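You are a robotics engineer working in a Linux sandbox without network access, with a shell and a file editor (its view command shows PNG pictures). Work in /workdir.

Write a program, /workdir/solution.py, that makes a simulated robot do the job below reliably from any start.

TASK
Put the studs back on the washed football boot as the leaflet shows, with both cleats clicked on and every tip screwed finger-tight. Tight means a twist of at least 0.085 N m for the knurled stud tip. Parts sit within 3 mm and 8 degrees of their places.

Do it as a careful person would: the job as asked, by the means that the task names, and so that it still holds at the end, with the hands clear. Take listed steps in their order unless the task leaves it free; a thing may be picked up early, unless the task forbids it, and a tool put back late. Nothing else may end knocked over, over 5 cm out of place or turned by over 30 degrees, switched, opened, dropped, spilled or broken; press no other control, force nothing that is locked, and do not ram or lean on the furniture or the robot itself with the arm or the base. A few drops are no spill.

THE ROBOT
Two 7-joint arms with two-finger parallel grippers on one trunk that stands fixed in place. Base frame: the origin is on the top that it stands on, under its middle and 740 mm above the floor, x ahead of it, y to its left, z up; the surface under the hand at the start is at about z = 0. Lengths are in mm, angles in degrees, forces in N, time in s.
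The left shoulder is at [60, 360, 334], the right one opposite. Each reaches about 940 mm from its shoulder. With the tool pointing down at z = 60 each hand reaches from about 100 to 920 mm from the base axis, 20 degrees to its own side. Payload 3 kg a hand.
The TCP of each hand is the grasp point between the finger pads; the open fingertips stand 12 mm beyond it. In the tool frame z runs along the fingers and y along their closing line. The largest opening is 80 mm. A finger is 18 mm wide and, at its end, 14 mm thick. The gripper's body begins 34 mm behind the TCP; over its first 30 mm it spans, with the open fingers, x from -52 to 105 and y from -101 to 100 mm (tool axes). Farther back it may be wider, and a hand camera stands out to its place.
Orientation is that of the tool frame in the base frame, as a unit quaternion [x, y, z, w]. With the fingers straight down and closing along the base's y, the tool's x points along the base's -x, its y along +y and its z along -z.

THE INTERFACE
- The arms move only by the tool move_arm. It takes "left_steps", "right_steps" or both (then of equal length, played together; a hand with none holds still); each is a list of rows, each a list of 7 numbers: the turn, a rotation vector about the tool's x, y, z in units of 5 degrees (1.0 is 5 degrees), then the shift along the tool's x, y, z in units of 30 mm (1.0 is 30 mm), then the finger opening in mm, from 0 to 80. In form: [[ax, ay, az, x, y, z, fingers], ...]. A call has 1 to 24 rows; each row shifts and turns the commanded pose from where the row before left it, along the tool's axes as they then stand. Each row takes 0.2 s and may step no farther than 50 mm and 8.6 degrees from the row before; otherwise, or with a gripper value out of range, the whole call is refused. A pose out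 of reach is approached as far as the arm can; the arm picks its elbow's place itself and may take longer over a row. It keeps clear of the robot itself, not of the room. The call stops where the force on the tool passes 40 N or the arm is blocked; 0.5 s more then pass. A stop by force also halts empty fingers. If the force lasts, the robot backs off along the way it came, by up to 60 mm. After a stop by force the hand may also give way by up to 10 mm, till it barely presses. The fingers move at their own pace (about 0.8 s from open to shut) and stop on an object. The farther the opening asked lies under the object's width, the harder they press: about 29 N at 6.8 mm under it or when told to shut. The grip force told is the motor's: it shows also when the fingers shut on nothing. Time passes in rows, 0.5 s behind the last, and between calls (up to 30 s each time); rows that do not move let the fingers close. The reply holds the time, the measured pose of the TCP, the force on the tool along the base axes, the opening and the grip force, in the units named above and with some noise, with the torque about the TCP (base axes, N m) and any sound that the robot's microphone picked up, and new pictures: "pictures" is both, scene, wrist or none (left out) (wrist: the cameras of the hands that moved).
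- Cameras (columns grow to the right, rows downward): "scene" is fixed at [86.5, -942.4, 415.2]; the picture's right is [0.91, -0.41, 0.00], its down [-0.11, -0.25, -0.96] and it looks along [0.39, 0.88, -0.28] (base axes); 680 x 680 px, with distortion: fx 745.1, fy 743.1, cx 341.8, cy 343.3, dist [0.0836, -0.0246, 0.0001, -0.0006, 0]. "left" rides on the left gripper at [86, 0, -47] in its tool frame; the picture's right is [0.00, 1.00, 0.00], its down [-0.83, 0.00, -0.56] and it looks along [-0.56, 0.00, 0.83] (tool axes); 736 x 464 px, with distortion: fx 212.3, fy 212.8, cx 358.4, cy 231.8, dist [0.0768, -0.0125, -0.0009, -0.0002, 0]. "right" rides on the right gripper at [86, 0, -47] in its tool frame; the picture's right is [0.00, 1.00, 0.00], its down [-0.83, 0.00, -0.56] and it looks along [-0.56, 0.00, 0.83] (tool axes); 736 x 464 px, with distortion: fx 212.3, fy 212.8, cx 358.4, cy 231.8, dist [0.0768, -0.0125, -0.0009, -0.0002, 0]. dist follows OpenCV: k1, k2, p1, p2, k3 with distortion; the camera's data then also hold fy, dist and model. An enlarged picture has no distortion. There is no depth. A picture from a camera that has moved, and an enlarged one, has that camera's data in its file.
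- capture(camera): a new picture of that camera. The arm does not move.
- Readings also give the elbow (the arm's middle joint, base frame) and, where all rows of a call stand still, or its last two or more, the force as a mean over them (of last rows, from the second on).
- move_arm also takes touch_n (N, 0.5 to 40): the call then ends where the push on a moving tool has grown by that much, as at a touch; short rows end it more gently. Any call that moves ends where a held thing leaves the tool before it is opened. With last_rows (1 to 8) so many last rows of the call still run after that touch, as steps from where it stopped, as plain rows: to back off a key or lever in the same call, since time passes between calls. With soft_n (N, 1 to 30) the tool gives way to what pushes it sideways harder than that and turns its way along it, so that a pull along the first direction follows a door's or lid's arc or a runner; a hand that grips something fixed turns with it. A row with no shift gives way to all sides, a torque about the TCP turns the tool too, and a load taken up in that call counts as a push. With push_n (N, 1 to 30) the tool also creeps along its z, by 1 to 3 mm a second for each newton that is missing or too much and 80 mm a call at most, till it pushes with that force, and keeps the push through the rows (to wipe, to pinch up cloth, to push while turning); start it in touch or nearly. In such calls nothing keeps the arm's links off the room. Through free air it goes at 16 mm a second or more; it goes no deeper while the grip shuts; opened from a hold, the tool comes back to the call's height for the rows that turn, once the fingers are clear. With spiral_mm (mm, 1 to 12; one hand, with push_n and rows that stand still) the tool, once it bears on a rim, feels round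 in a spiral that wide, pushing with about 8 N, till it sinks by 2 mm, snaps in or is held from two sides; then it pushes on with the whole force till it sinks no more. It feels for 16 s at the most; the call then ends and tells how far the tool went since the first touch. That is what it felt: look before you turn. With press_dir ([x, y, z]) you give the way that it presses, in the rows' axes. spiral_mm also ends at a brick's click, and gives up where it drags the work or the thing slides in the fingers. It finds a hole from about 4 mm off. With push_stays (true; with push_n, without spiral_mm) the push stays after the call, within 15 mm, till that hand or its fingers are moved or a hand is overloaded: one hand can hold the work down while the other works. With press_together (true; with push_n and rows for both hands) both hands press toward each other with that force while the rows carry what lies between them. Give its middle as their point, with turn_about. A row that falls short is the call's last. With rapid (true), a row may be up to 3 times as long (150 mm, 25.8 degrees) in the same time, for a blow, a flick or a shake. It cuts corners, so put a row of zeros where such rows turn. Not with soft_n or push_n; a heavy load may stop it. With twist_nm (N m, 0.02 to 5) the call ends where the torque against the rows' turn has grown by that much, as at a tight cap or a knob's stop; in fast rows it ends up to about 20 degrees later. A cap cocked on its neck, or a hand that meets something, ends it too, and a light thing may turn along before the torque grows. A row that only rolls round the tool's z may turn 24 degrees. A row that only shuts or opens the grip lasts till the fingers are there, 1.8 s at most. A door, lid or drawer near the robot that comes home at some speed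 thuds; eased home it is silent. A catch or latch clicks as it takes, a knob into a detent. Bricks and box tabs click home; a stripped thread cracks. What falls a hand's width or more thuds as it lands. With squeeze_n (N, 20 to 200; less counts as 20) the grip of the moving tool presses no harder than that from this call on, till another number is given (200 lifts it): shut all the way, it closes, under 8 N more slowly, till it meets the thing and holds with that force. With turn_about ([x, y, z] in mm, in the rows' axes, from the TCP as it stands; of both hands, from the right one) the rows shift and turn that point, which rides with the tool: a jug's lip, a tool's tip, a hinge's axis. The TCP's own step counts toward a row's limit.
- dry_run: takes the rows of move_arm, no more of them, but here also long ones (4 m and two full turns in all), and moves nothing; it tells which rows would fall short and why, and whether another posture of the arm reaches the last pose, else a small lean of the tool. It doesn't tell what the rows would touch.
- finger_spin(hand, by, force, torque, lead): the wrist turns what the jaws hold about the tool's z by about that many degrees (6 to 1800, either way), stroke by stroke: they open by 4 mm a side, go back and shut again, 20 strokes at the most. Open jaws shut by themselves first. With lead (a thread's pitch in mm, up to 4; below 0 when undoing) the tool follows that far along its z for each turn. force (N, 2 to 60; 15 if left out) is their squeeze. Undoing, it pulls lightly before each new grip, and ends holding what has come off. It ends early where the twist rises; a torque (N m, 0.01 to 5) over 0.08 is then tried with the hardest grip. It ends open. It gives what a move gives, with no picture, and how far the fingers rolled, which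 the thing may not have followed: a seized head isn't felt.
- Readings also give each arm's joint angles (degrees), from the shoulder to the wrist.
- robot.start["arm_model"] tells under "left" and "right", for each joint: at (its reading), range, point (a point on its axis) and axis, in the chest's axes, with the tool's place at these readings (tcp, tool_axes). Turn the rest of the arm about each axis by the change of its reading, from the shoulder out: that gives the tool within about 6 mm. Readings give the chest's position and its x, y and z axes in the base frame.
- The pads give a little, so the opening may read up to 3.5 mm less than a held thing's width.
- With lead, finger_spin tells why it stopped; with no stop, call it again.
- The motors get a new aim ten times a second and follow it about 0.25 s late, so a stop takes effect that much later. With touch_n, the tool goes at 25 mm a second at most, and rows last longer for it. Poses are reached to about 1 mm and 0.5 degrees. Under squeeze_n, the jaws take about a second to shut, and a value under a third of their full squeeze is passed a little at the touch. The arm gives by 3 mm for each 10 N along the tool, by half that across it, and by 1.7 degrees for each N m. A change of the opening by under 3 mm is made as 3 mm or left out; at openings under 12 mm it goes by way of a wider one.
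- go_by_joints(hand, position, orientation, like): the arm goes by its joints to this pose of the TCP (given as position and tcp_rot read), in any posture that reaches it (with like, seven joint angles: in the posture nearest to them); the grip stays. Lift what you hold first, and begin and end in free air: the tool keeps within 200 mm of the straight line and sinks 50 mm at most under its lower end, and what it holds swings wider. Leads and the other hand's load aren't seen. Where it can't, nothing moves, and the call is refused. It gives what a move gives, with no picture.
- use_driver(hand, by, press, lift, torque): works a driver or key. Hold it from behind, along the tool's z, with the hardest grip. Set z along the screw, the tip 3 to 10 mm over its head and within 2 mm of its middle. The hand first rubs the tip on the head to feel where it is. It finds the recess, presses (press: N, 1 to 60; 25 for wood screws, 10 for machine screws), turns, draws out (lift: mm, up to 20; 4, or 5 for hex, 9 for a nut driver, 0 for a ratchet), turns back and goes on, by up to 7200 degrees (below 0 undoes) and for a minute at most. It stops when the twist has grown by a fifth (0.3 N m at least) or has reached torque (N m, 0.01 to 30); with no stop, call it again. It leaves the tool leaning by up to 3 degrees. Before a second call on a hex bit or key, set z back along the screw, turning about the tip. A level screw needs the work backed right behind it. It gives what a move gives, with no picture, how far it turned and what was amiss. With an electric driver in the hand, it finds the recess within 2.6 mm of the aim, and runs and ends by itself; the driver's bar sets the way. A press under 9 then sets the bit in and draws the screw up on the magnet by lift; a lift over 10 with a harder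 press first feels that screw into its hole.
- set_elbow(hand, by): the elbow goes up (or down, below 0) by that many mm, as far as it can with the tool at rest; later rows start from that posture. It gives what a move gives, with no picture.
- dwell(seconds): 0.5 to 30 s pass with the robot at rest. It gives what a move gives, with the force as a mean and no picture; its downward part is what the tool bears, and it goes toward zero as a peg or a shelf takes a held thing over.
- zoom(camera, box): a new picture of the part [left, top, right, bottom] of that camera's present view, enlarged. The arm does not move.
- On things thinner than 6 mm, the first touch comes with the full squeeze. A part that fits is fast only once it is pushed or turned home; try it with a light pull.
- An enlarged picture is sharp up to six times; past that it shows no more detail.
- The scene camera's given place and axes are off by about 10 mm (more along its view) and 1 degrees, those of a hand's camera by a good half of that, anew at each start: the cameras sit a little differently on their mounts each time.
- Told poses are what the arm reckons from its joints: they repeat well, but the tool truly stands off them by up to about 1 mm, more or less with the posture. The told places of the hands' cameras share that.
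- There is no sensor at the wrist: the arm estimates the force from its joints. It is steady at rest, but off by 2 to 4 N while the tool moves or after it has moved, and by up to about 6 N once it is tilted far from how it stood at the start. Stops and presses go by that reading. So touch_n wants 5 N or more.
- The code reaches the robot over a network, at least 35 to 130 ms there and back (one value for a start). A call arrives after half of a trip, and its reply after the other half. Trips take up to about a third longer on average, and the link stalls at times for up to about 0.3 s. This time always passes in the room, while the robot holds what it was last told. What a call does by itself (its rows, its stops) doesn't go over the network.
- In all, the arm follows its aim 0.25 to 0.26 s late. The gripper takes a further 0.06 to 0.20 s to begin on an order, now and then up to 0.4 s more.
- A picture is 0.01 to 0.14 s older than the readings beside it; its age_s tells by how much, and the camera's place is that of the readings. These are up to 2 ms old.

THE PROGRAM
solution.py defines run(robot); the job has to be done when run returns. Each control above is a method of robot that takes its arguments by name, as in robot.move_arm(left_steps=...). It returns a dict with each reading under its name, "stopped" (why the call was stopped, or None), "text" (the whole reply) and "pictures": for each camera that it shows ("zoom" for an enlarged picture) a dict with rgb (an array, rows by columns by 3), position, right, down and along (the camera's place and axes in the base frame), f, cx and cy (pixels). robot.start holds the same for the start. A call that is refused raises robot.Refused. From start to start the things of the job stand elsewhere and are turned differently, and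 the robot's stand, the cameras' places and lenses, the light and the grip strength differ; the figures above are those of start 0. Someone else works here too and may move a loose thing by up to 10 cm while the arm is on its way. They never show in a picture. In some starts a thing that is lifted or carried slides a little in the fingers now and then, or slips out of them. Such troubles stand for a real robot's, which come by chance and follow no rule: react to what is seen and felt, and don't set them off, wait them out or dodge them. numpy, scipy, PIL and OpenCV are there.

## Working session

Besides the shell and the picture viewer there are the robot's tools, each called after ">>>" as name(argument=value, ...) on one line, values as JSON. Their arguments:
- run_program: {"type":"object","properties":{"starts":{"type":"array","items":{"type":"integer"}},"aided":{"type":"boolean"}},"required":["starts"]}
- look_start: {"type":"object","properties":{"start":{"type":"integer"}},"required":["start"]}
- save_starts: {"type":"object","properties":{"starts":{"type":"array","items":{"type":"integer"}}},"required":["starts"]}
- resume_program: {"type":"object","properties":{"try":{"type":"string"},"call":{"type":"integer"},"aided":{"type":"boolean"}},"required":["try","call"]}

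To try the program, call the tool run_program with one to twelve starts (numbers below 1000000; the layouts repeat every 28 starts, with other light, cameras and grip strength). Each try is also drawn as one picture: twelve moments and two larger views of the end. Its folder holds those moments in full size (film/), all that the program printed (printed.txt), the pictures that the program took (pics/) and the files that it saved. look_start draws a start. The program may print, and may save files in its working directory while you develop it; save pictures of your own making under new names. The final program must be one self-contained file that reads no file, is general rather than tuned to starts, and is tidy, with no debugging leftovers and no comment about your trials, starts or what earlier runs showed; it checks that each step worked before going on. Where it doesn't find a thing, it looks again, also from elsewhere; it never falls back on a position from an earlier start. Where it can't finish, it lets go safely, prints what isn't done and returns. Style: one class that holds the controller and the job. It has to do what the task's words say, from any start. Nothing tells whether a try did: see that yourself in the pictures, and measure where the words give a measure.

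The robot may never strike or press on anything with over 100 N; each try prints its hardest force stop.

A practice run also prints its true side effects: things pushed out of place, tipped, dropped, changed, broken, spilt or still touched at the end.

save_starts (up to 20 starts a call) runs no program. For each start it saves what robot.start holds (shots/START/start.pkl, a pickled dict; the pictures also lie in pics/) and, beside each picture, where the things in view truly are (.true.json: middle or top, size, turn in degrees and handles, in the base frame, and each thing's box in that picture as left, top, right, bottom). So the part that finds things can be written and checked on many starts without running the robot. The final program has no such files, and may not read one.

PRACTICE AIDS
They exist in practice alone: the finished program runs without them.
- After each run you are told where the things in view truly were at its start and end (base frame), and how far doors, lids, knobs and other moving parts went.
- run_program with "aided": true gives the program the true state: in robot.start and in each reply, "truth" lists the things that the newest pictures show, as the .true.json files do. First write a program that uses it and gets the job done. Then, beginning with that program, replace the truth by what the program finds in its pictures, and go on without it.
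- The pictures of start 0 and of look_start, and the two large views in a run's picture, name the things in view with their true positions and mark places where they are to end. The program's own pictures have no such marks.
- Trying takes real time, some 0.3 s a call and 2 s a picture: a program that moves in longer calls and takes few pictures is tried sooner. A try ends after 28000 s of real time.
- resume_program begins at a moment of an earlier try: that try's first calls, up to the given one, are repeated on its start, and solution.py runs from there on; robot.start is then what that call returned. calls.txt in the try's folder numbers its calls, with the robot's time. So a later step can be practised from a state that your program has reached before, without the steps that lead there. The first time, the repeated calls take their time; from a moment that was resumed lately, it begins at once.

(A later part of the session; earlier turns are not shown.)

View /workdir/runs/056_start242/film.png

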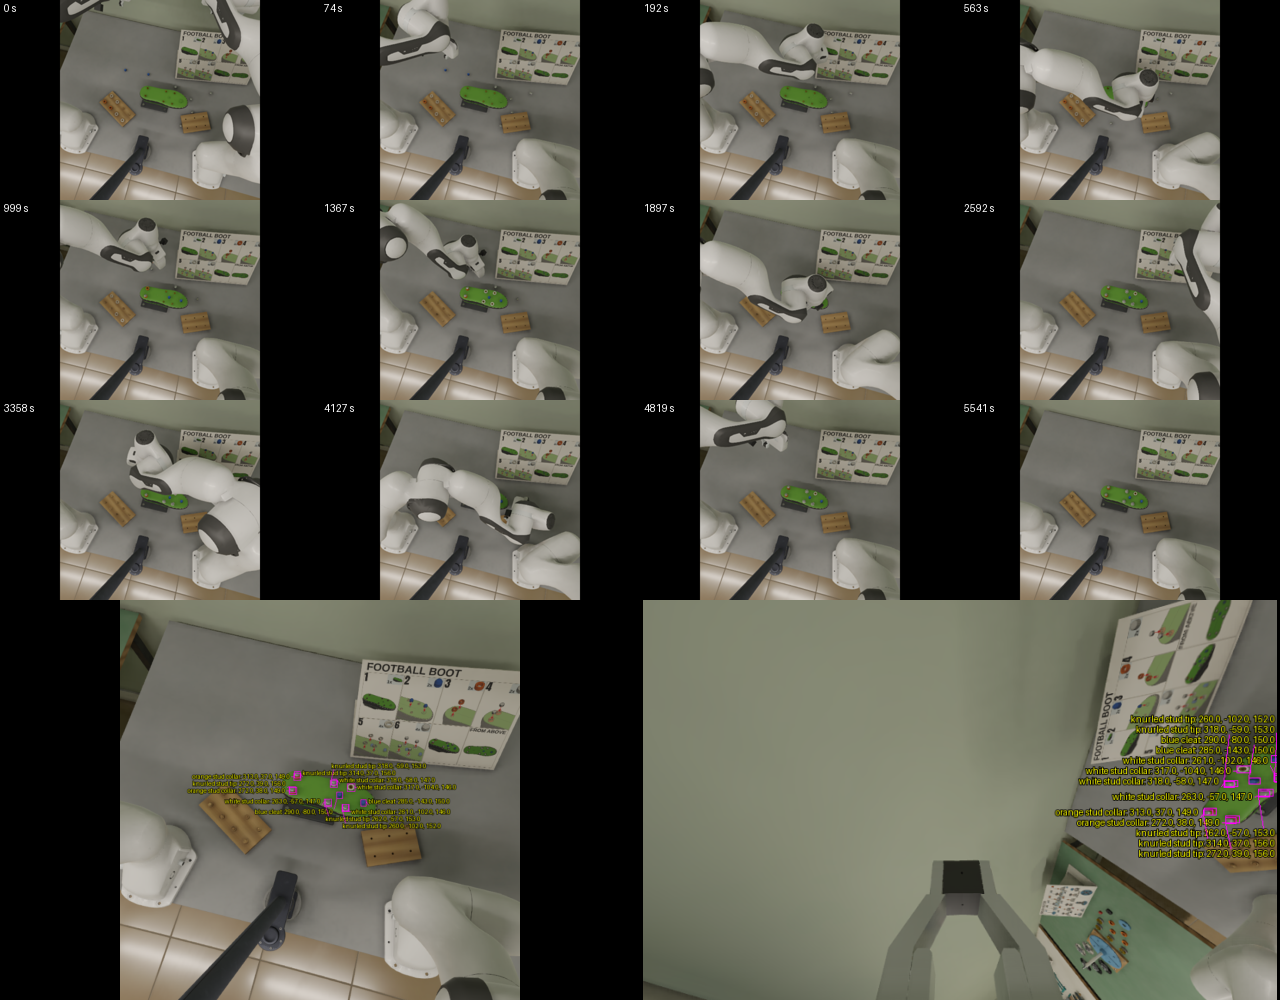

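```bash
cd /workdir && cmp job.py solution.py && sed -n 1,520p job.py
```

```text
"""Puts the cleats, collars and tips back on a football boot that stands sole up.

Lengths are in mm, angles in degrees; places are in the base frame unless a name says otherwise.
"""
import itertools
from collections import Counter
from operator import itemgetter

import cv2
import numpy as np
from scipy.optimize import least_squares, minimize
from scipy.spatial import ConvexHull
from scipy.spatial.distance import cdist
from scipy.spatial.transform import Rotation

HANDS = ("left", "right")
UP = np.array([0.0, 0.0, 1.0])
COST = itemgetter("cost")

# The arms: link offsets in each link's own axes, and the signs that mirror the left arm's joints.
UPPER_ARM = np.array([82.5, 0.0, 316.0])
FOREARM = np.array([-82.5, 0.0, 384.0])
WRIST = np.array([-88.0, 0.0, 207.0])
MIRROR = {"left": np.array([-1, 1, -1, 1, -1, 1, -1]), "right": np.ones(7)}
# How far the fingertips stand beyond the TCP, and the opening under which the fingers are empty.
FINGERTIP = 12.0
EMPTY = 3.5
# The posture of an idle arm, a place of work that is near neither arm's base, and where a hand with a part can wait.
PARKED = np.array([0.0, -40, 0, 65, 0, 90, -30])
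AFAR = np.array([700.0, 0, 0])
REFUGES = {"left": np.array([330.0, 180, 230]), "right": np.array([330.0, -180, 230])}
# A journey's least bend of the wrist, and the rounds of finding its route: (clearance, steps, ceiling for a part).
WRIST_BEND = 5.0
ROUTINGS = ((25, 50, 250), (14, 120, 250), (14, 200, 340), (8, 300, 380), (8, 400, np.inf))
# Balls (x, y, z, radius) that enclose a hand with its camera, in the tool frame.
PALM = np.array([[0, y, z, 48] for y in (-65, 0, 65) for z in (-60, -110)]
                + [[0, -35, -10, 32], [0, 35, -10, 32], [90, 0, -67, 24], [50, 0, -80, 24]], float)

# The leaflet: the lean of its face, and its green drawings as (across, up the face, half width, half height).
LEAFLET_LEAN = np.radians(63.0)
DRAWINGS = np.array([[152, 197, 46, 19], [58, 182, 48, 27], [-67, 174, 37, 23], [-173, 170, 24, 23],
                     [134, 51, 68, 30], [32, 39, 38, 27], [-53, 74, 48, 20], [-151, 68, 47, 16]])

# The wooden boards and the plate of the boot's stand (length, width, height), and the shoulders of the board's pins.
BOARDS = {"peg board": (200, 100, 12), "block": (150, 100, 18)}
PLATE = (100, 154, 10)
PINS = np.array([[x, y, 16.0] for x in (-75, -25, 25, 75) for y in (-25, 25)])

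# The boot, from its middle, with the heel toward +y: its seats, the height of a bush's rim and of the sole, the
# stand's bolts, and sections of its body as (y, half width, level where it narrows, underside, half width there).
BUSHES = np.array([[-21, 91, 150.0], [21, 91, 150.0], [-28, -5, 146.4], [28, -5, 146.4],
                   [-29, -50, 146.4], [29, -50, 146.4]])
PEGS = np.array([[0, -27, 147.3], [-3, -90, 147.3]])
SEATS = np.vstack([BUSHES, PEGS])
RIM = 1.1
SOLE = 141.0
DECK = 143.5
BOLTS = np.array([[x, y, 12] for x in (-38, 38) for y in (-9, 119)])
SECTIONS = [(-131, 8, 115, 110, 4), (-120, 25, 116, 105, 14), (-100, 38, 118, 97, 16), (-70, 46, 116, 86, 18),
            (-45, 48, 112, 75, 20), (-20, 46, 106, 63, 20), (10, 43, 98, 41, 18), (80, 39, 98, 42, 23),
            (100, 37, 98, 42, 20), (115, 29, 98, 43, 13), (125, 16, 100, 55, 6), (130, 6, 100, 95, 3)]

# The leaflet's steps, in their order.
STEPS = [(kind, seat) for kind, seats in (("cleat", PEGS), ("orange", BUSHES[:2]), ("tip", BUSHES[:2]),
                                          ("white", BUSHES[2:]), ("tip", BUSHES[2:])) for seat in seats]
COLLARS = ("orange", "white")
NAMES = {"cleat": "cleat", "orange": "orange collar", "white": "white collar", "tip": "tip"}
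# How far the top of each part stands over its seat's top when it is home, and by how much that may be missed.
TOPS = {"cleat": 10.0, "orange": 4.1, "white": 4.1, "tip": 14.5}
SEATED = 1.6
# Screwing: the thread's pitch, and the twists (N m) that are asked for, the second if the fingers slip at the first.
PITCH = 0.8
TWISTS = (0.105, 0.09)
# Rolls of the tool, to and fro, that ease a part onto its seat.
WRIGGLE = (13, 13, -13, -13, -13, -13, 13, 13)
# Grips at the table: tilts of the tool, veerings of the way out of a cramped one, and the most that a roomy one costs.
TILTS = (0, 8, -8, 16, -16, 24, -24, -30, 30, -36, 37, 44, 47, 50, 55, 60)
VEERS = [size * np.array([x, y, 0]) for size in (0.15, 0.4) for x in (-1, 0, 1) for y in (-1, 0, 1)]
ROOMY = 4.0
# Places to look down on, from the boot's middle, in rounds.
LOOKOUTS = [np.array([[-100, 0], [70, 250], [120, 0], [70, -250]]),
            np.array([[-90, 170], [170, 150], [170, -150], [-90, -170]]),
            np.array([[20, 430], [230, 380], [300, 100], [20, -430]])]
# Places on the stand's plate that the boot hides from above.
NOOKS = np.array([[x, y, 0] for x in (-30, 30) for y in range(15, 110, 18)])
# The merit of a listed part that showed clearly from high above, and of one that was seen closely.
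LIKELY = 1.35
SURE = 2.0

# The parts: (radius, height) outlines about their middles; the tilts at which they can rest; the height of the
# body that the pads take; how far above a standing part's foot the fingertips stay; the opening that they read.
SHAPES = {
    "cleat": {"profile": np.array([[0, -1], [3.2, -1], [3.2, -7], [6.5, -7], [6.95, -6.5], [6.95, 1], [4.3, 6.95],
                                   [0, 6.95]]),
              "tilts": (0, 90, 113, 180), "grip": -3.0, "fingertips": 1.5, "width": 12.8},
    "orange": {"profile": np.array([[5.5, -4.3], [6.2, -5], [8.3, -5], [8.95, -4.3], [8.95, 4.3], [8.3, 5], [6.2, 5],
                                    [5.5, 4.3]]),
               "tilts": (0, 90), "grip": 0.0, "fingertips": 2.0, "width": 16.7},
    "white": {"profile": np.array([[5.5, -2.8], [6.2, -3.5], [8.3, -3.5], [8.95, -2.8], [8.95, 2.8], [8.3, 3.5],
                                   [6.2, 3.5], [5.5, 2.8]]),
              "tilts": (0, 90), "grip": 0.0, "fingertips": 1.3, "width": 16.7},
    "tip": {"profile": np.array([[0, -8], [2.45, -8], [2.45, -2.5], [6.85, -2.5], [6.85, 5.5], [4.4, 8], [0, 8]]),
            "tilts": (0, 51, 90, 135, 180), "grip": 1.5, "fingertips": 6.8, "width": 12.6},
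}


class Trouble(Exception):
    """A step did not work."""


class BootJob:
    """The controller of both arms and the job."""

    def __init__(self, robot):
        self.robot = robot
        self.state = robot.start
        model = robot.start["arm_model"]
        self.shoulder = {h: np.add(robot.start["chest position"], model[h]["point"][1]) for h in HANDS}
        self.limits = {h: np.array(model[h]["range"], float) for h in HANDS}
        self.opening = dict.fromkeys(HANDS, 80.0)
        self.mount = {h: np.zeros(6) for h in HANDS}
        self.lens = {h: self.lens_in_tool(h) for h in HANDS}
        self.tint = {h: np.ones(3, np.float32) for h in HANDS}
        self.sole = {}
        self.boot = None
        self.leaflet = None
        self.boards = {}
        self.loose = []
        self.blanks = []
        self.lost = []
        self.failed = []
        self.memo = {}
        self.dice = np.random.default_rng(0)
        self.done = {}
        self.begun = set()
        self.adrift = False
        self.snapped = False
        self.underway = None
        self.held = dict.fromkeys(HANDS)
        self.inside = dict.fromkeys(HANDS)
        self.shell, self.finger = self.gripper_shell(), self.finger_shell()
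        self.hulls = self.hull_planes(SECTIONS[:6]), self.hull_planes(SECTIONS[5:])

    # ------------------------------------------------------------------ geometry

    @staticmethod
    def turn(axis, degrees):
        """Rotation matrices about the axis 0, 1 or 2, for an angle or an array of angles."""
        angle = np.radians(np.asarray(degrees, float))
        i, j = (axis + 1) % 3, (axis + 2) % 3
        matrix = np.zeros(angle.shape + (3, 3))
        matrix[..., axis, axis] = 1
        matrix[..., i, i] = matrix[..., j, j] = np.cos(angle)
        matrix[..., j, i] = np.sin(angle)
        matrix[..., i, j] = -np.sin(angle)
        return matrix

    def attitude(self, yaw, tilt=0.0, bank=0.0):
        """The tool pointing down, turned by yaw, tilted about its closing line (above 0 lifts the camera), banked."""
        return self.turn(2, yaw) @ self.turn(1, 180 + tilt) @ self.turn(0, bank)

    @staticmethod
    def unit(vector):
        return vector / np.maximum(np.linalg.norm(vector, axis=-1, keepdims=True), 1e-9)

    @staticmethod
    def angle_between(first, second):
        return np.degrees(Rotation.from_matrix(first.T @ second).magnitude())

    # ------------------------------------------------------------------ kinematics

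    def links(self, hand, joints):
        """Places of elbow, wrist and TCP, and the axes of each link, for rows of joint angles."""
        angles = np.atleast_2d(joints) * MIRROR[hand]
        axes = list(itertools.accumulate((self.turn(2 - k % 2, angles[:, k]) for k in range(7)), np.matmul))
        elbow = self.shoulder[hand] + axes[2] @ UPPER_ARM
        wrist = elbow + axes[3] @ FOREARM
        return elbow, wrist, wrist + axes[5] @ WRIST, axes

    def postures(self, hand, place, axes, margin=5.0):
        """Rows of joint angles that reach a pose, found for a fine series of angles of the last joint."""
        last = np.arange(-209.0, 209.0, 1.5)
        sixth = axes @ self.turn(2, -last)
        reach = place - sixth @ WRIST - self.shoulder[hand]
        upper, fore = np.linalg.norm(UPPER_ARM), np.linalg.norm(FOREARM)
        straight = np.arctan2(UPPER_ARM[0], UPPER_ARM[2]) - np.arctan2(FOREARM[0], FOREARM[2])
        found = []
        with np.errstate(invalid="ignore"):
            bend = np.degrees(straight + np.arccos(((reach ** 2).sum(1) - upper ** 2 - fore ** 2) / (2 * upper * fore)))
            in_fourth = self.turn(1, -bend) @ UPPER_ARM + FOREARM
            in_sixth = np.einsum("nji,nj->ni", sixth, reach)
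            sine = np.degrees(np.arcsin(-in_sixth[:, 1] / in_fourth[:, 0]))
            for roll in (sine, 180 - sine):
                pitch = np.degrees(np.arctan2(in_fourth[:, 0] * np.cos(np.radians(roll)), in_fourth[:, 2])
                                   - np.arctan2(in_sixth[:, 0], in_sixth[:, 2]))
                third = sixth @ self.turn(1, -pitch) @ self.turn(2, -roll) @ self.turn(1, -bend)
                for sign in (1, -1):
                    first_three = np.degrees([np.arctan2(sign * third[:, 1, 2], sign * third[:, 0, 2]),
                                              sign * np.arccos(third[:, 2, 2]),
                                              np.arctan2(sign * third[:, 2, 1], -sign * third[:, 2, 0])])
                    angles = (np.array([*first_three, bend, roll, pitch]).T + 180) % 360 - 180
                    found.append(np.c_[angles, last] * MIRROR[hand])
        found = np.vstack(found)
        low, high = self.limits[hand].T
        return found[((found > low + margin) & (found < high - margin)).all(1)]

    def strain(self, hand, joints):
        """How awkward postures are: a swung elbow, a rolled forearm and joints near their limits count."""
        joints = np.atleast_2d(joints)
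        low, high = self.limits[hand].T
        room = np.minimum(joints - low, high - joints)
        near = (np.clip(1 - room / [25, 25, 25, 14, 25, 25, 30], 0, None) ** 2).sum(1)
        return (joints[:, 0] / 150) ** 4 + (joints[:, 2] / 70) ** 2 + (joints[:, 4] / 70) ** 2 + 4 * near

    def follow(self, hand, joints, poses):
        """The postures that carry one posture on through nearby poses, till a limit is in the way."""
        chain = [joints]
        low, high = self.limits[hand].T
        for place, goal in poses:
            for _ in range(3):
                elbow, wrist, tcp, axes = self.links(hand, joints)
                hinges = np.array([axes[k][0][:, 2 - k % 2] for k in range(7)]) * MIRROR[hand][:, None]
                levers = tcp - np.vstack([[self.shoulder[hand]] * 3, elbow, wrist, wrist, tcp])
                jacobian = np.c_[np.cross(hinges, levers), 300 * hinges].T
                miss = np.r_[place - tcp[0], 300 * Rotation.from_matrix(goal @ axes[6][0].T).as_rotvec()]
                joints = joints + np.degrees(np.linalg.pinv(jacobian) @ miss)
            if np.linalg.norm(miss) > 1 or (joints < low + 3).any() or (joints > high - 3).any() \
                    or abs(joints - chain[-1]).max() > 15:
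                break
            chain.append(joints)
        return np.array(chain)

    # ------------------------------------------------------------------ clearances

    @staticmethod
    def box_points(low, high, spacing):
        """Points on the faces of a box."""
        counts = [int(np.ceil((b - a) / spacing)) + 1 for a, b in zip(low, high)]
        grid = np.array(list(itertools.product(*map(np.linspace, low, high, counts))))
        return grid[((grid == low) | (grid == high)).any(1)]

    def gripper_shell(self):
        """Points on the gripper's body, its fittings and its camera, in the tool frame."""
        body = self.box_points([-1, -102, -104], [1, 102, -34], 14)
        body = np.vstack([np.c_[share * np.interp(body[:, 2], [-104, -34], [30, 20]), body[:, 1:]][
            (abs(share) == 1) | (body[:, 2] == -34) | (abs(body[:, 1]) == 102)] for share in (-1, -0.33, 0.33, 1)])
        camera = self.box_points([-13, -14, -13], [13, 14, 13], 13) @ self.turn(1, 34) + [91.5, 0, -67.5]
        rod = np.linspace([30, 0, -90], [80, 0, -68], 5)
        flange = [[45 * np.cos(a), 45 * np.sin(a), z]
                  for a in np.radians(range(0, 360, 20)) for z in (-107, -125, -143, -160)]
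        return np.unique(np.vstack([body, camera, rod, flange, self.box_points([-53, -17, -81], [-31, 17, -45], 12),
                                    self.box_points([-42, -91, -145], [42, -45, -108], 23),
                                    self.box_points([-6, 45, -128], [6, 104, -104], 20)]), axis=0)

    def finger_shell(self):
        """Points on one finger when the gripper is shut, in the tool frame."""
        pad = [(x, y, z) for x in range(-9, 10, 3) for y in (0, 7.25, 14.5) for z in range(-6, 13, 3)
               if abs(x) == 9 or z == FINGERTIP]
        return np.vstack([pad, self.box_points([-10, 10, -34], [10, 26, -20], 20), [[-10, 21, -13], [10, 21, -13]]])

    def hand_points(self, opening):
        """Points on the whole hand at this opening, in the tool frame."""
        finger = self.finger + [0, opening / 2, 0]
        return np.vstack([self.shell, finger, finger * [1, -1, 1]])

    def arm_balls(self, hand, joints):
        """Balls that enclose the moving links: their middles for each posture, and their radii."""
        elbow, wrist, tcp, axes = self.links(hand, joints)
        shoulder = np.broadcast_to(self.shoulder[hand], elbow.shape)
        layout = [(shoulder, 1, [0, 55, 0], 68), (shoulder, 1, [0, -55, 0], 68), (shoulder, 1, [0, 0, 100], 72),
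                  (shoulder, 2, [0, 0, 190], 68), (shoulder, 2, [35, 0, 255], 72),
                  (elbow, 3, [0, 50, 0], 64), (elbow, 3, [0, -50, 0], 64), (elbow, 3, [-55, 0, 65], 72),
                  (wrist, 4, [0, 0, -255], 64), (wrist, 4, [0, 0, -190], 66),
                  *[(wrist, 4, [0, y, z], 50) for y in (-65, 0, 65) for z in (-130, -65)],
                  *[(wrist, 4, [0, y, 0], 50) for y in (-75, -30, 30, 75)],
                  (wrist, 5, [-44, 0, 0], 52), (tcp, 6, [0, 0, -190], 50), (tcp, 6, [0, 0, -235], 50)]
        return (np.stack([origin + axes[link] @ offset for origin, link, offset, _ in layout], axis=1),
                np.array([radius for *_, radius in layout], float))

    @staticmethod
    def box_distance(points, low, high):
        x, y, z = (np.maximum(low[k] - points[..., k], points[..., k] - high[k]) for k in range(3))
        outside = np.sqrt(np.maximum(x, 0) ** 2 + np.maximum(y, 0) ** 2 + np.maximum(z, 0) ** 2)
        return outside + np.minimum(np.maximum(np.maximum(x, y), z), 0)

    @staticmethod
    def rod_distance(points, start, end, radius):
        offsets, span = points - start, np.subtract(end, start, dtype=float)
        share = np.clip(offsets @ span / (span @ span), 0, 1)
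        return np.sqrt((offsets - share[..., None] * span) ** 2 @ np.ones(3)) - radius

    def local(self, points, pose):
        """Points in the frame of a thing that stands on the table at (x, y, yaw)."""
        return (points - [pose[0], pose[1], 0]) @ self.turn(2, pose[2])

    def placed(self, points, pose):
        """Points of a thing's own frame in the base frame."""
        return points @ self.turn(2, -pose[2]) + [pose[0], pose[1], 0]

    @staticmethod
    def hull_planes(sections):
        """The planes that bound the boot's body between these sections."""
        corners = [(side * x, y, z) for y, width, level, underside, narrow in sections for side in (-1, 1)
                   for x, z in ((width, SOLE), (width, level), (narrow, underside))]
        return np.unique(ConvexHull(corners).equations.round(3), axis=0)

    def boot_distance(self, points):
        """Distance to the boot and its post."""
        own = self.local(points, self.boot)
        found = np.minimum(self.box_distance(own, [-48, -131, 41], [48, 130, SOLE]),
                           self.box_distance(own, [-10, 49, 0], [10, 81, 60]))
        near = own[found < 30]
        body = np.min([(near @ planes[:, :3].T + planes[:, 3]).max(1) for planes in self.hulls], axis=0)
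        post = self.box_distance(near, [-10, 49, 0], [10, 81, 60])
        found[found < 30] = np.maximum(found[found < 30], np.minimum(body, post))
        return found

    def stud_distance(self, points):
        """Distance to the space that the studs take up."""
        if self.boot is None:
            return np.full(points.shape[:-1], 99.0)
        return self.box_distance(self.local(points, self.boot), [-38, -100, 140], [38, 100, 164])

    def seat_distance(self, points):
        """Distance to the single bushes and pegs, with what may be on them."""
        found = self.stud_distance(points)
        near = found < 26
        if near.any():
            latest = {tuple(seat): kind for kind, seat in STEPS if (kind, *seat) in self.begun}
            own, kinds = self.local(points[near], self.boot), [latest.get(tuple(seat)) for seat in SEATS]
            beside = cdist(own[:, :2], SEATS[:, :2]) - [10.5 if kind else 6.5 for kind in kinds]
            above = own[:, 2:] - SEATS[:, 2] - [TOPS.get(kind, RIM) + 1.5 for kind in kinds]
            found[near] = np.maximum(beside, above).min(1)
        return found

    def leaflet_distance(self, points):
        """Distance to the leaflet, taken as a solid wedge whose face rises from the frame's y axis."""
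        own = self.local(points, self.leaflet)
        face = own[..., 2] * np.cos(LEAFLET_LEAN) - own[..., 0] * np.sin(LEAFLET_LEAN)
        return np.maximum(face, self.box_distance(own, [0, -212, -20], [200, 212, 267]))

    def room_distance(self, points):
        """Distance to the tall things: wall, camera mast, arm bases, boot and leaflet."""
        found = [self.rod_distance(points, [-10, 0, 0], [-10, 0, 40], 62),
                 self.box_distance(points, [-125, -30, 80], [68, 30, 112]),
                 self.rod_distance(points, [-20, 0, 110], [-200, 0, 800], 30),
                 self.box_distance(points, [-260, -90, 800], [-50, 90, 1000])]
        if self.boot is not None:
            found += [self.boot[0] + 480 - points[..., 0], self.boot_distance(points),
                      np.maximum(self.boot[1] + 720 - points[..., 1], points[..., 2] - 280)]
        if self.leaflet is not None:
            found.append(self.leaflet_distance(points))
        else:
            found.append(np.maximum(points[..., 2] - 275, 330 - points[..., 0]))
        return np.minimum.reduce(found)

    def base_distance(self, hand, points):
        """Distance to the fixed foot and the column of an arm."""
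        x, y, z = self.shoulder[hand]
        return np.minimum(self.rod_distance(points, [x, y, 0], [x, y, z], 70),
                          self.box_distance(points, [x - 155, y - 97, -20], [x - 15, y + 97, 25]))

    def base_room(self, points):
        """Distance to the space that the robot keeps free of hands around the bases of its arms."""
        return np.minimum(*(self.base_distance(hand, points) for hand in HANDS)) - 33

    def slabs(self):
        """The poses and sizes of the boards and of the plate of the boot's stand."""
        plate = np.r_[self.placed(np.array([0, 55, 0]), self.boot)[:2], self.boot[2]]
        return [(pose, BOARDS[name]) for name, pose in self.boards.items()] + [(plate, PLATE)]

    def slab_distance(self, points):
        halves = [(pose, np.divide(size, [2, 2, 1])) for pose, size in self.slabs()]
        return np.minimum.reduce([self.box_distance(self.local(points, pose), -half, half) for pose, half in halves])

    def pins(self):
        return self.placed(PINS, self.boards["peg board"]) if "peg board" in self.boards else PINS[:0]

    def low_distance(self, points, spare=None):
        """Distance to the slabs, the stand's bolts, the pins and the loose parts, but for those at the spared place."""
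        small = [at for at in (*(part["at"] for part in self.loose), *self.pins() - 5 * UP)
                 if spare is None or np.linalg.norm((at - spare)[:2]) > 9]
        small = np.vstack([*small, self.placed(BOLTS - 4 * UP, self.boot)])
        return np.minimum(cdist(points, small).min(1) - 10, self.slab_distance(points))

    def distances(self, points, spare=None):
        """The least distances of each set of points to the tall things, the arm bases, the seats and the low things."""
        low = np.full(points.shape[:-1], 30.0)
        if self.boot is not None:
            near = (points[..., 2] < 50) | (self.stud_distance(points) < 30)
            low[near] = self.low_distance(points[near], spare)
        return np.min([self.room_distance(points), self.base_room(points), self.seat_distance(points), low], axis=2)

    def hand_clearance(self, places, axes, opening):
        """The least distance of the hand to the tall things and the arm bases, for each pose."""
        points = np.einsum("nij,kj->nki", axes, self.hand_points(opening)) + places[:, None]
        return np.minimum(self.room_distance(points), self.base_room(points)).min(1)

    def arm_distances(self, hand, joints, partner):
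        """The arm's least distances, in each posture, to the room, its own base, its hand and the other arm."""
        balls, radii = self.arm_balls(hand, joints)
        whole, whole_radii = self.all_balls(hand, joints)
        other = self.other(hand)
        room = np.minimum.reduce([self.room_distance(balls), self.stud_distance(balls) - 10, balls[..., 2] - 25,
                                  self.base_distance(other, balls) - 15])
        return np.array([(room - radii).min(1), (self.base_distance(hand, balls[:, 10:]) - 15 - radii[10:]).min(1),
                         self.ball_gap(whole[:, len(radii):], PALM[:, 3], balls[:, :5], radii[:5]) + 15,
                         self.ball_gap(whole, whole_radii, *self.all_balls(other, partner)) - 10])

    def arm_clearance(self, hand, joints, partner):
        return self.arm_distances(hand, joints, partner).min(0)

    def all_balls(self, hand, joints):
        """Balls that enclose the arm and its hand."""
        balls, radii = self.arm_balls(hand, joints)
        _, _, tcp, axes = self.links(hand, joints)
        palm = np.einsum("nij,kj->nki", axes[6], PALM[:, :3]) + tcp[:, None]
        return np.concatenate([balls, palm], axis=1), np.r_[radii, PALM[:, 3]]

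    @staticmethod
    def ball_gap(first, first_radii, second, second_radii):
        gaps = np.linalg.norm(first[:, :, None] - second[:, None], axis=-1) - first_radii[:, None] - second_radii
        return gaps.min((1, 2))

    def free_air(self, hand, joints):
        """For each posture on a journey, the clearances of hand, load and arm; the last is that to the other arm."""
        _, _, tcp, axes = self.links(hand, joints)
        loaded = np.vstack([self.hand_points(self.opening[hand]), [0, 0, 22]])
        points = np.einsum("nij,kj->nki", axes[6], loaded) + tcp[:, None]
        return np.vstack([self.distances(points), points[..., 2].min(1) - 15,
                          self.arm_distances(hand, joints, self.joints(self.other(hand)))]).T

    # ------------------------------------------------------------------ moves

    @staticmethod
    def other(hand):
        return HANDS[hand == "left"]

    def joints(self, hand):
        return np.array(self.state[f"{hand}_joint angles"], float)

    def pose(self, hand):
        return (np.array(self.state[f"{hand}_position"], float),
                Rotation.from_quat(self.state[f"{hand}_tcp_rot"]).as_matrix())

    def call(self, control, **arguments):
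        """Runs a control that moves the robot, keeps its readings, and notices a snap or a part that slips out."""
        self.state = getattr(self.robot, control)(**arguments)
        self.snapped |= any(line.startswith("heard") and ("snap" in line or "click" in line)
                            for line in self.state["text"].splitlines())
        for hand, held in self.held.items():
            if held and self.state[f"{hand}_width"] < EMPTY:
                self.held[hand] = None
                self.lost.append(self.pose(hand)[0])
                raise Trouble(f"the {NAMES[held['kind']]} slipped out of the fingers")
        return self.state

    def route(self, hand, goal):
        """Postures that lead to the goal through free air: two trees grow toward each other from the journey's ends.

        Near an end, a clearance may be about as small as it is there. A part is carried low, since it may slip out.
        """
        ends = np.array([self.joints(hand), goal])
        end_gaps = self.free_air(hand, ends)

        def farthest(first, second):
            path = np.linspace(first, second, int(abs(second - first).max() / 2.5) + 2)
            away = np.maximum(abs(path[:, None] - ends).max(2, keepdims=True) - 5, 0)
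            needed = np.minimum((end_gaps - 1.5 + margin / 50 * away).min(1), margin)
            lofty = self.links(hand, path)[2][:, 2] > (ceiling if self.held[hand] else np.inf)
            for start in range(0, len(path), 8):
                span = slice(start, start + 8)
                tight = lofty[span] | (self.free_air(hand, path[span]) < needed[span]).any(1)
                if tight.any():
                    return path[max(start + tight.argmax() - 2, 0)]
            return second

        def grown(tree, aim):
            branch = min(tree, key=lambda branch: np.linalg.norm((branch[-1] - aim) * [1, 1, 1, 1, 1, 1, 0.3]))
            tree.append(branch + [farthest(branch[-1], aim)])
            return tree[-1]

        dice, bounds = self.dice, self.limits[hand] + [10, -10]
        bounds[5, 0] = min(WRIST_BEND, *ends[:, 5])
        for margin, rounds, ceiling in ROUTINGS:
            trees = [[ends[0]]], [[ends[1]]]
            for step in range(rounds):
                side = step % 2
                joints = trees[side][max(dice.integers(len(trees[side]), size=2))][-1]
                if step < 5:
                    lift = [0, 80, 80, 200, 200][step] * UP
                    aim = self.shifted(hand, ends[side], lift, np.eye(3)) if step else ends[0]
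                elif dice.uniform() < 0.6:
                    spin = Rotation.from_rotvec(dice.normal(0, 8, 3), degrees=True).as_matrix()
                    aim = self.shifted(hand, joints, dice.normal([10, 0, 50], 30), spin)
                else:
                    aim = joints + dice.normal(0, dice.choice([6, 15, 30]), 7)
                    aim += dice.uniform(0, 0.6) * (PARKED - joints)
                here = grown(trees[side], np.clip(aim, *bounds.T))
                there = grown(trees[1 - side], here[-1])
                if (here[-1] == there[-1]).all():
                    nodes = (here[:-1] + there[::-1])[::1 - 2 * side]
                    chain = [0]
                    while chain[-1] < len(nodes) - 1:
                        chain.append(next((far for far in range(len(nodes) - 1, chain[-1] + 1, -1)
                                           if farthest(nodes[chain[-1]], nodes[far]) is nodes[far]), chain[-1] + 1))
                    return [nodes[k] for k in chain[1:]]
        raise Trouble(f"there is no free way for the {hand} arm")

    def shifted(self, hand, joints, shift, spin):
        """The nearest posture in which the tool is shifted and turned so, or else the same posture."""
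        _, _, tcp, axes = self.links(hand, joints)
        options = self.postures(hand, tcp[0] + shift, spin @ axes[6][0], margin=8)
        return options[np.linalg.norm(options - joints, axis=1).argmin()] if len(options) else joints

    def legs(self, hand, goal):
        """The postures along a route, near enough to each other for the arm to keep to it."""
        nodes = [self.joints(hand), *self.route(hand, goal)]
        counts = np.ceil((abs(np.diff(nodes, axis=0)) / [50, 50, 50, 50, 70, 70, 110]).max(1) + 1e-6).astype(int)
        return [joints for start, end, count in zip(nodes, nodes[1:], counts)
```

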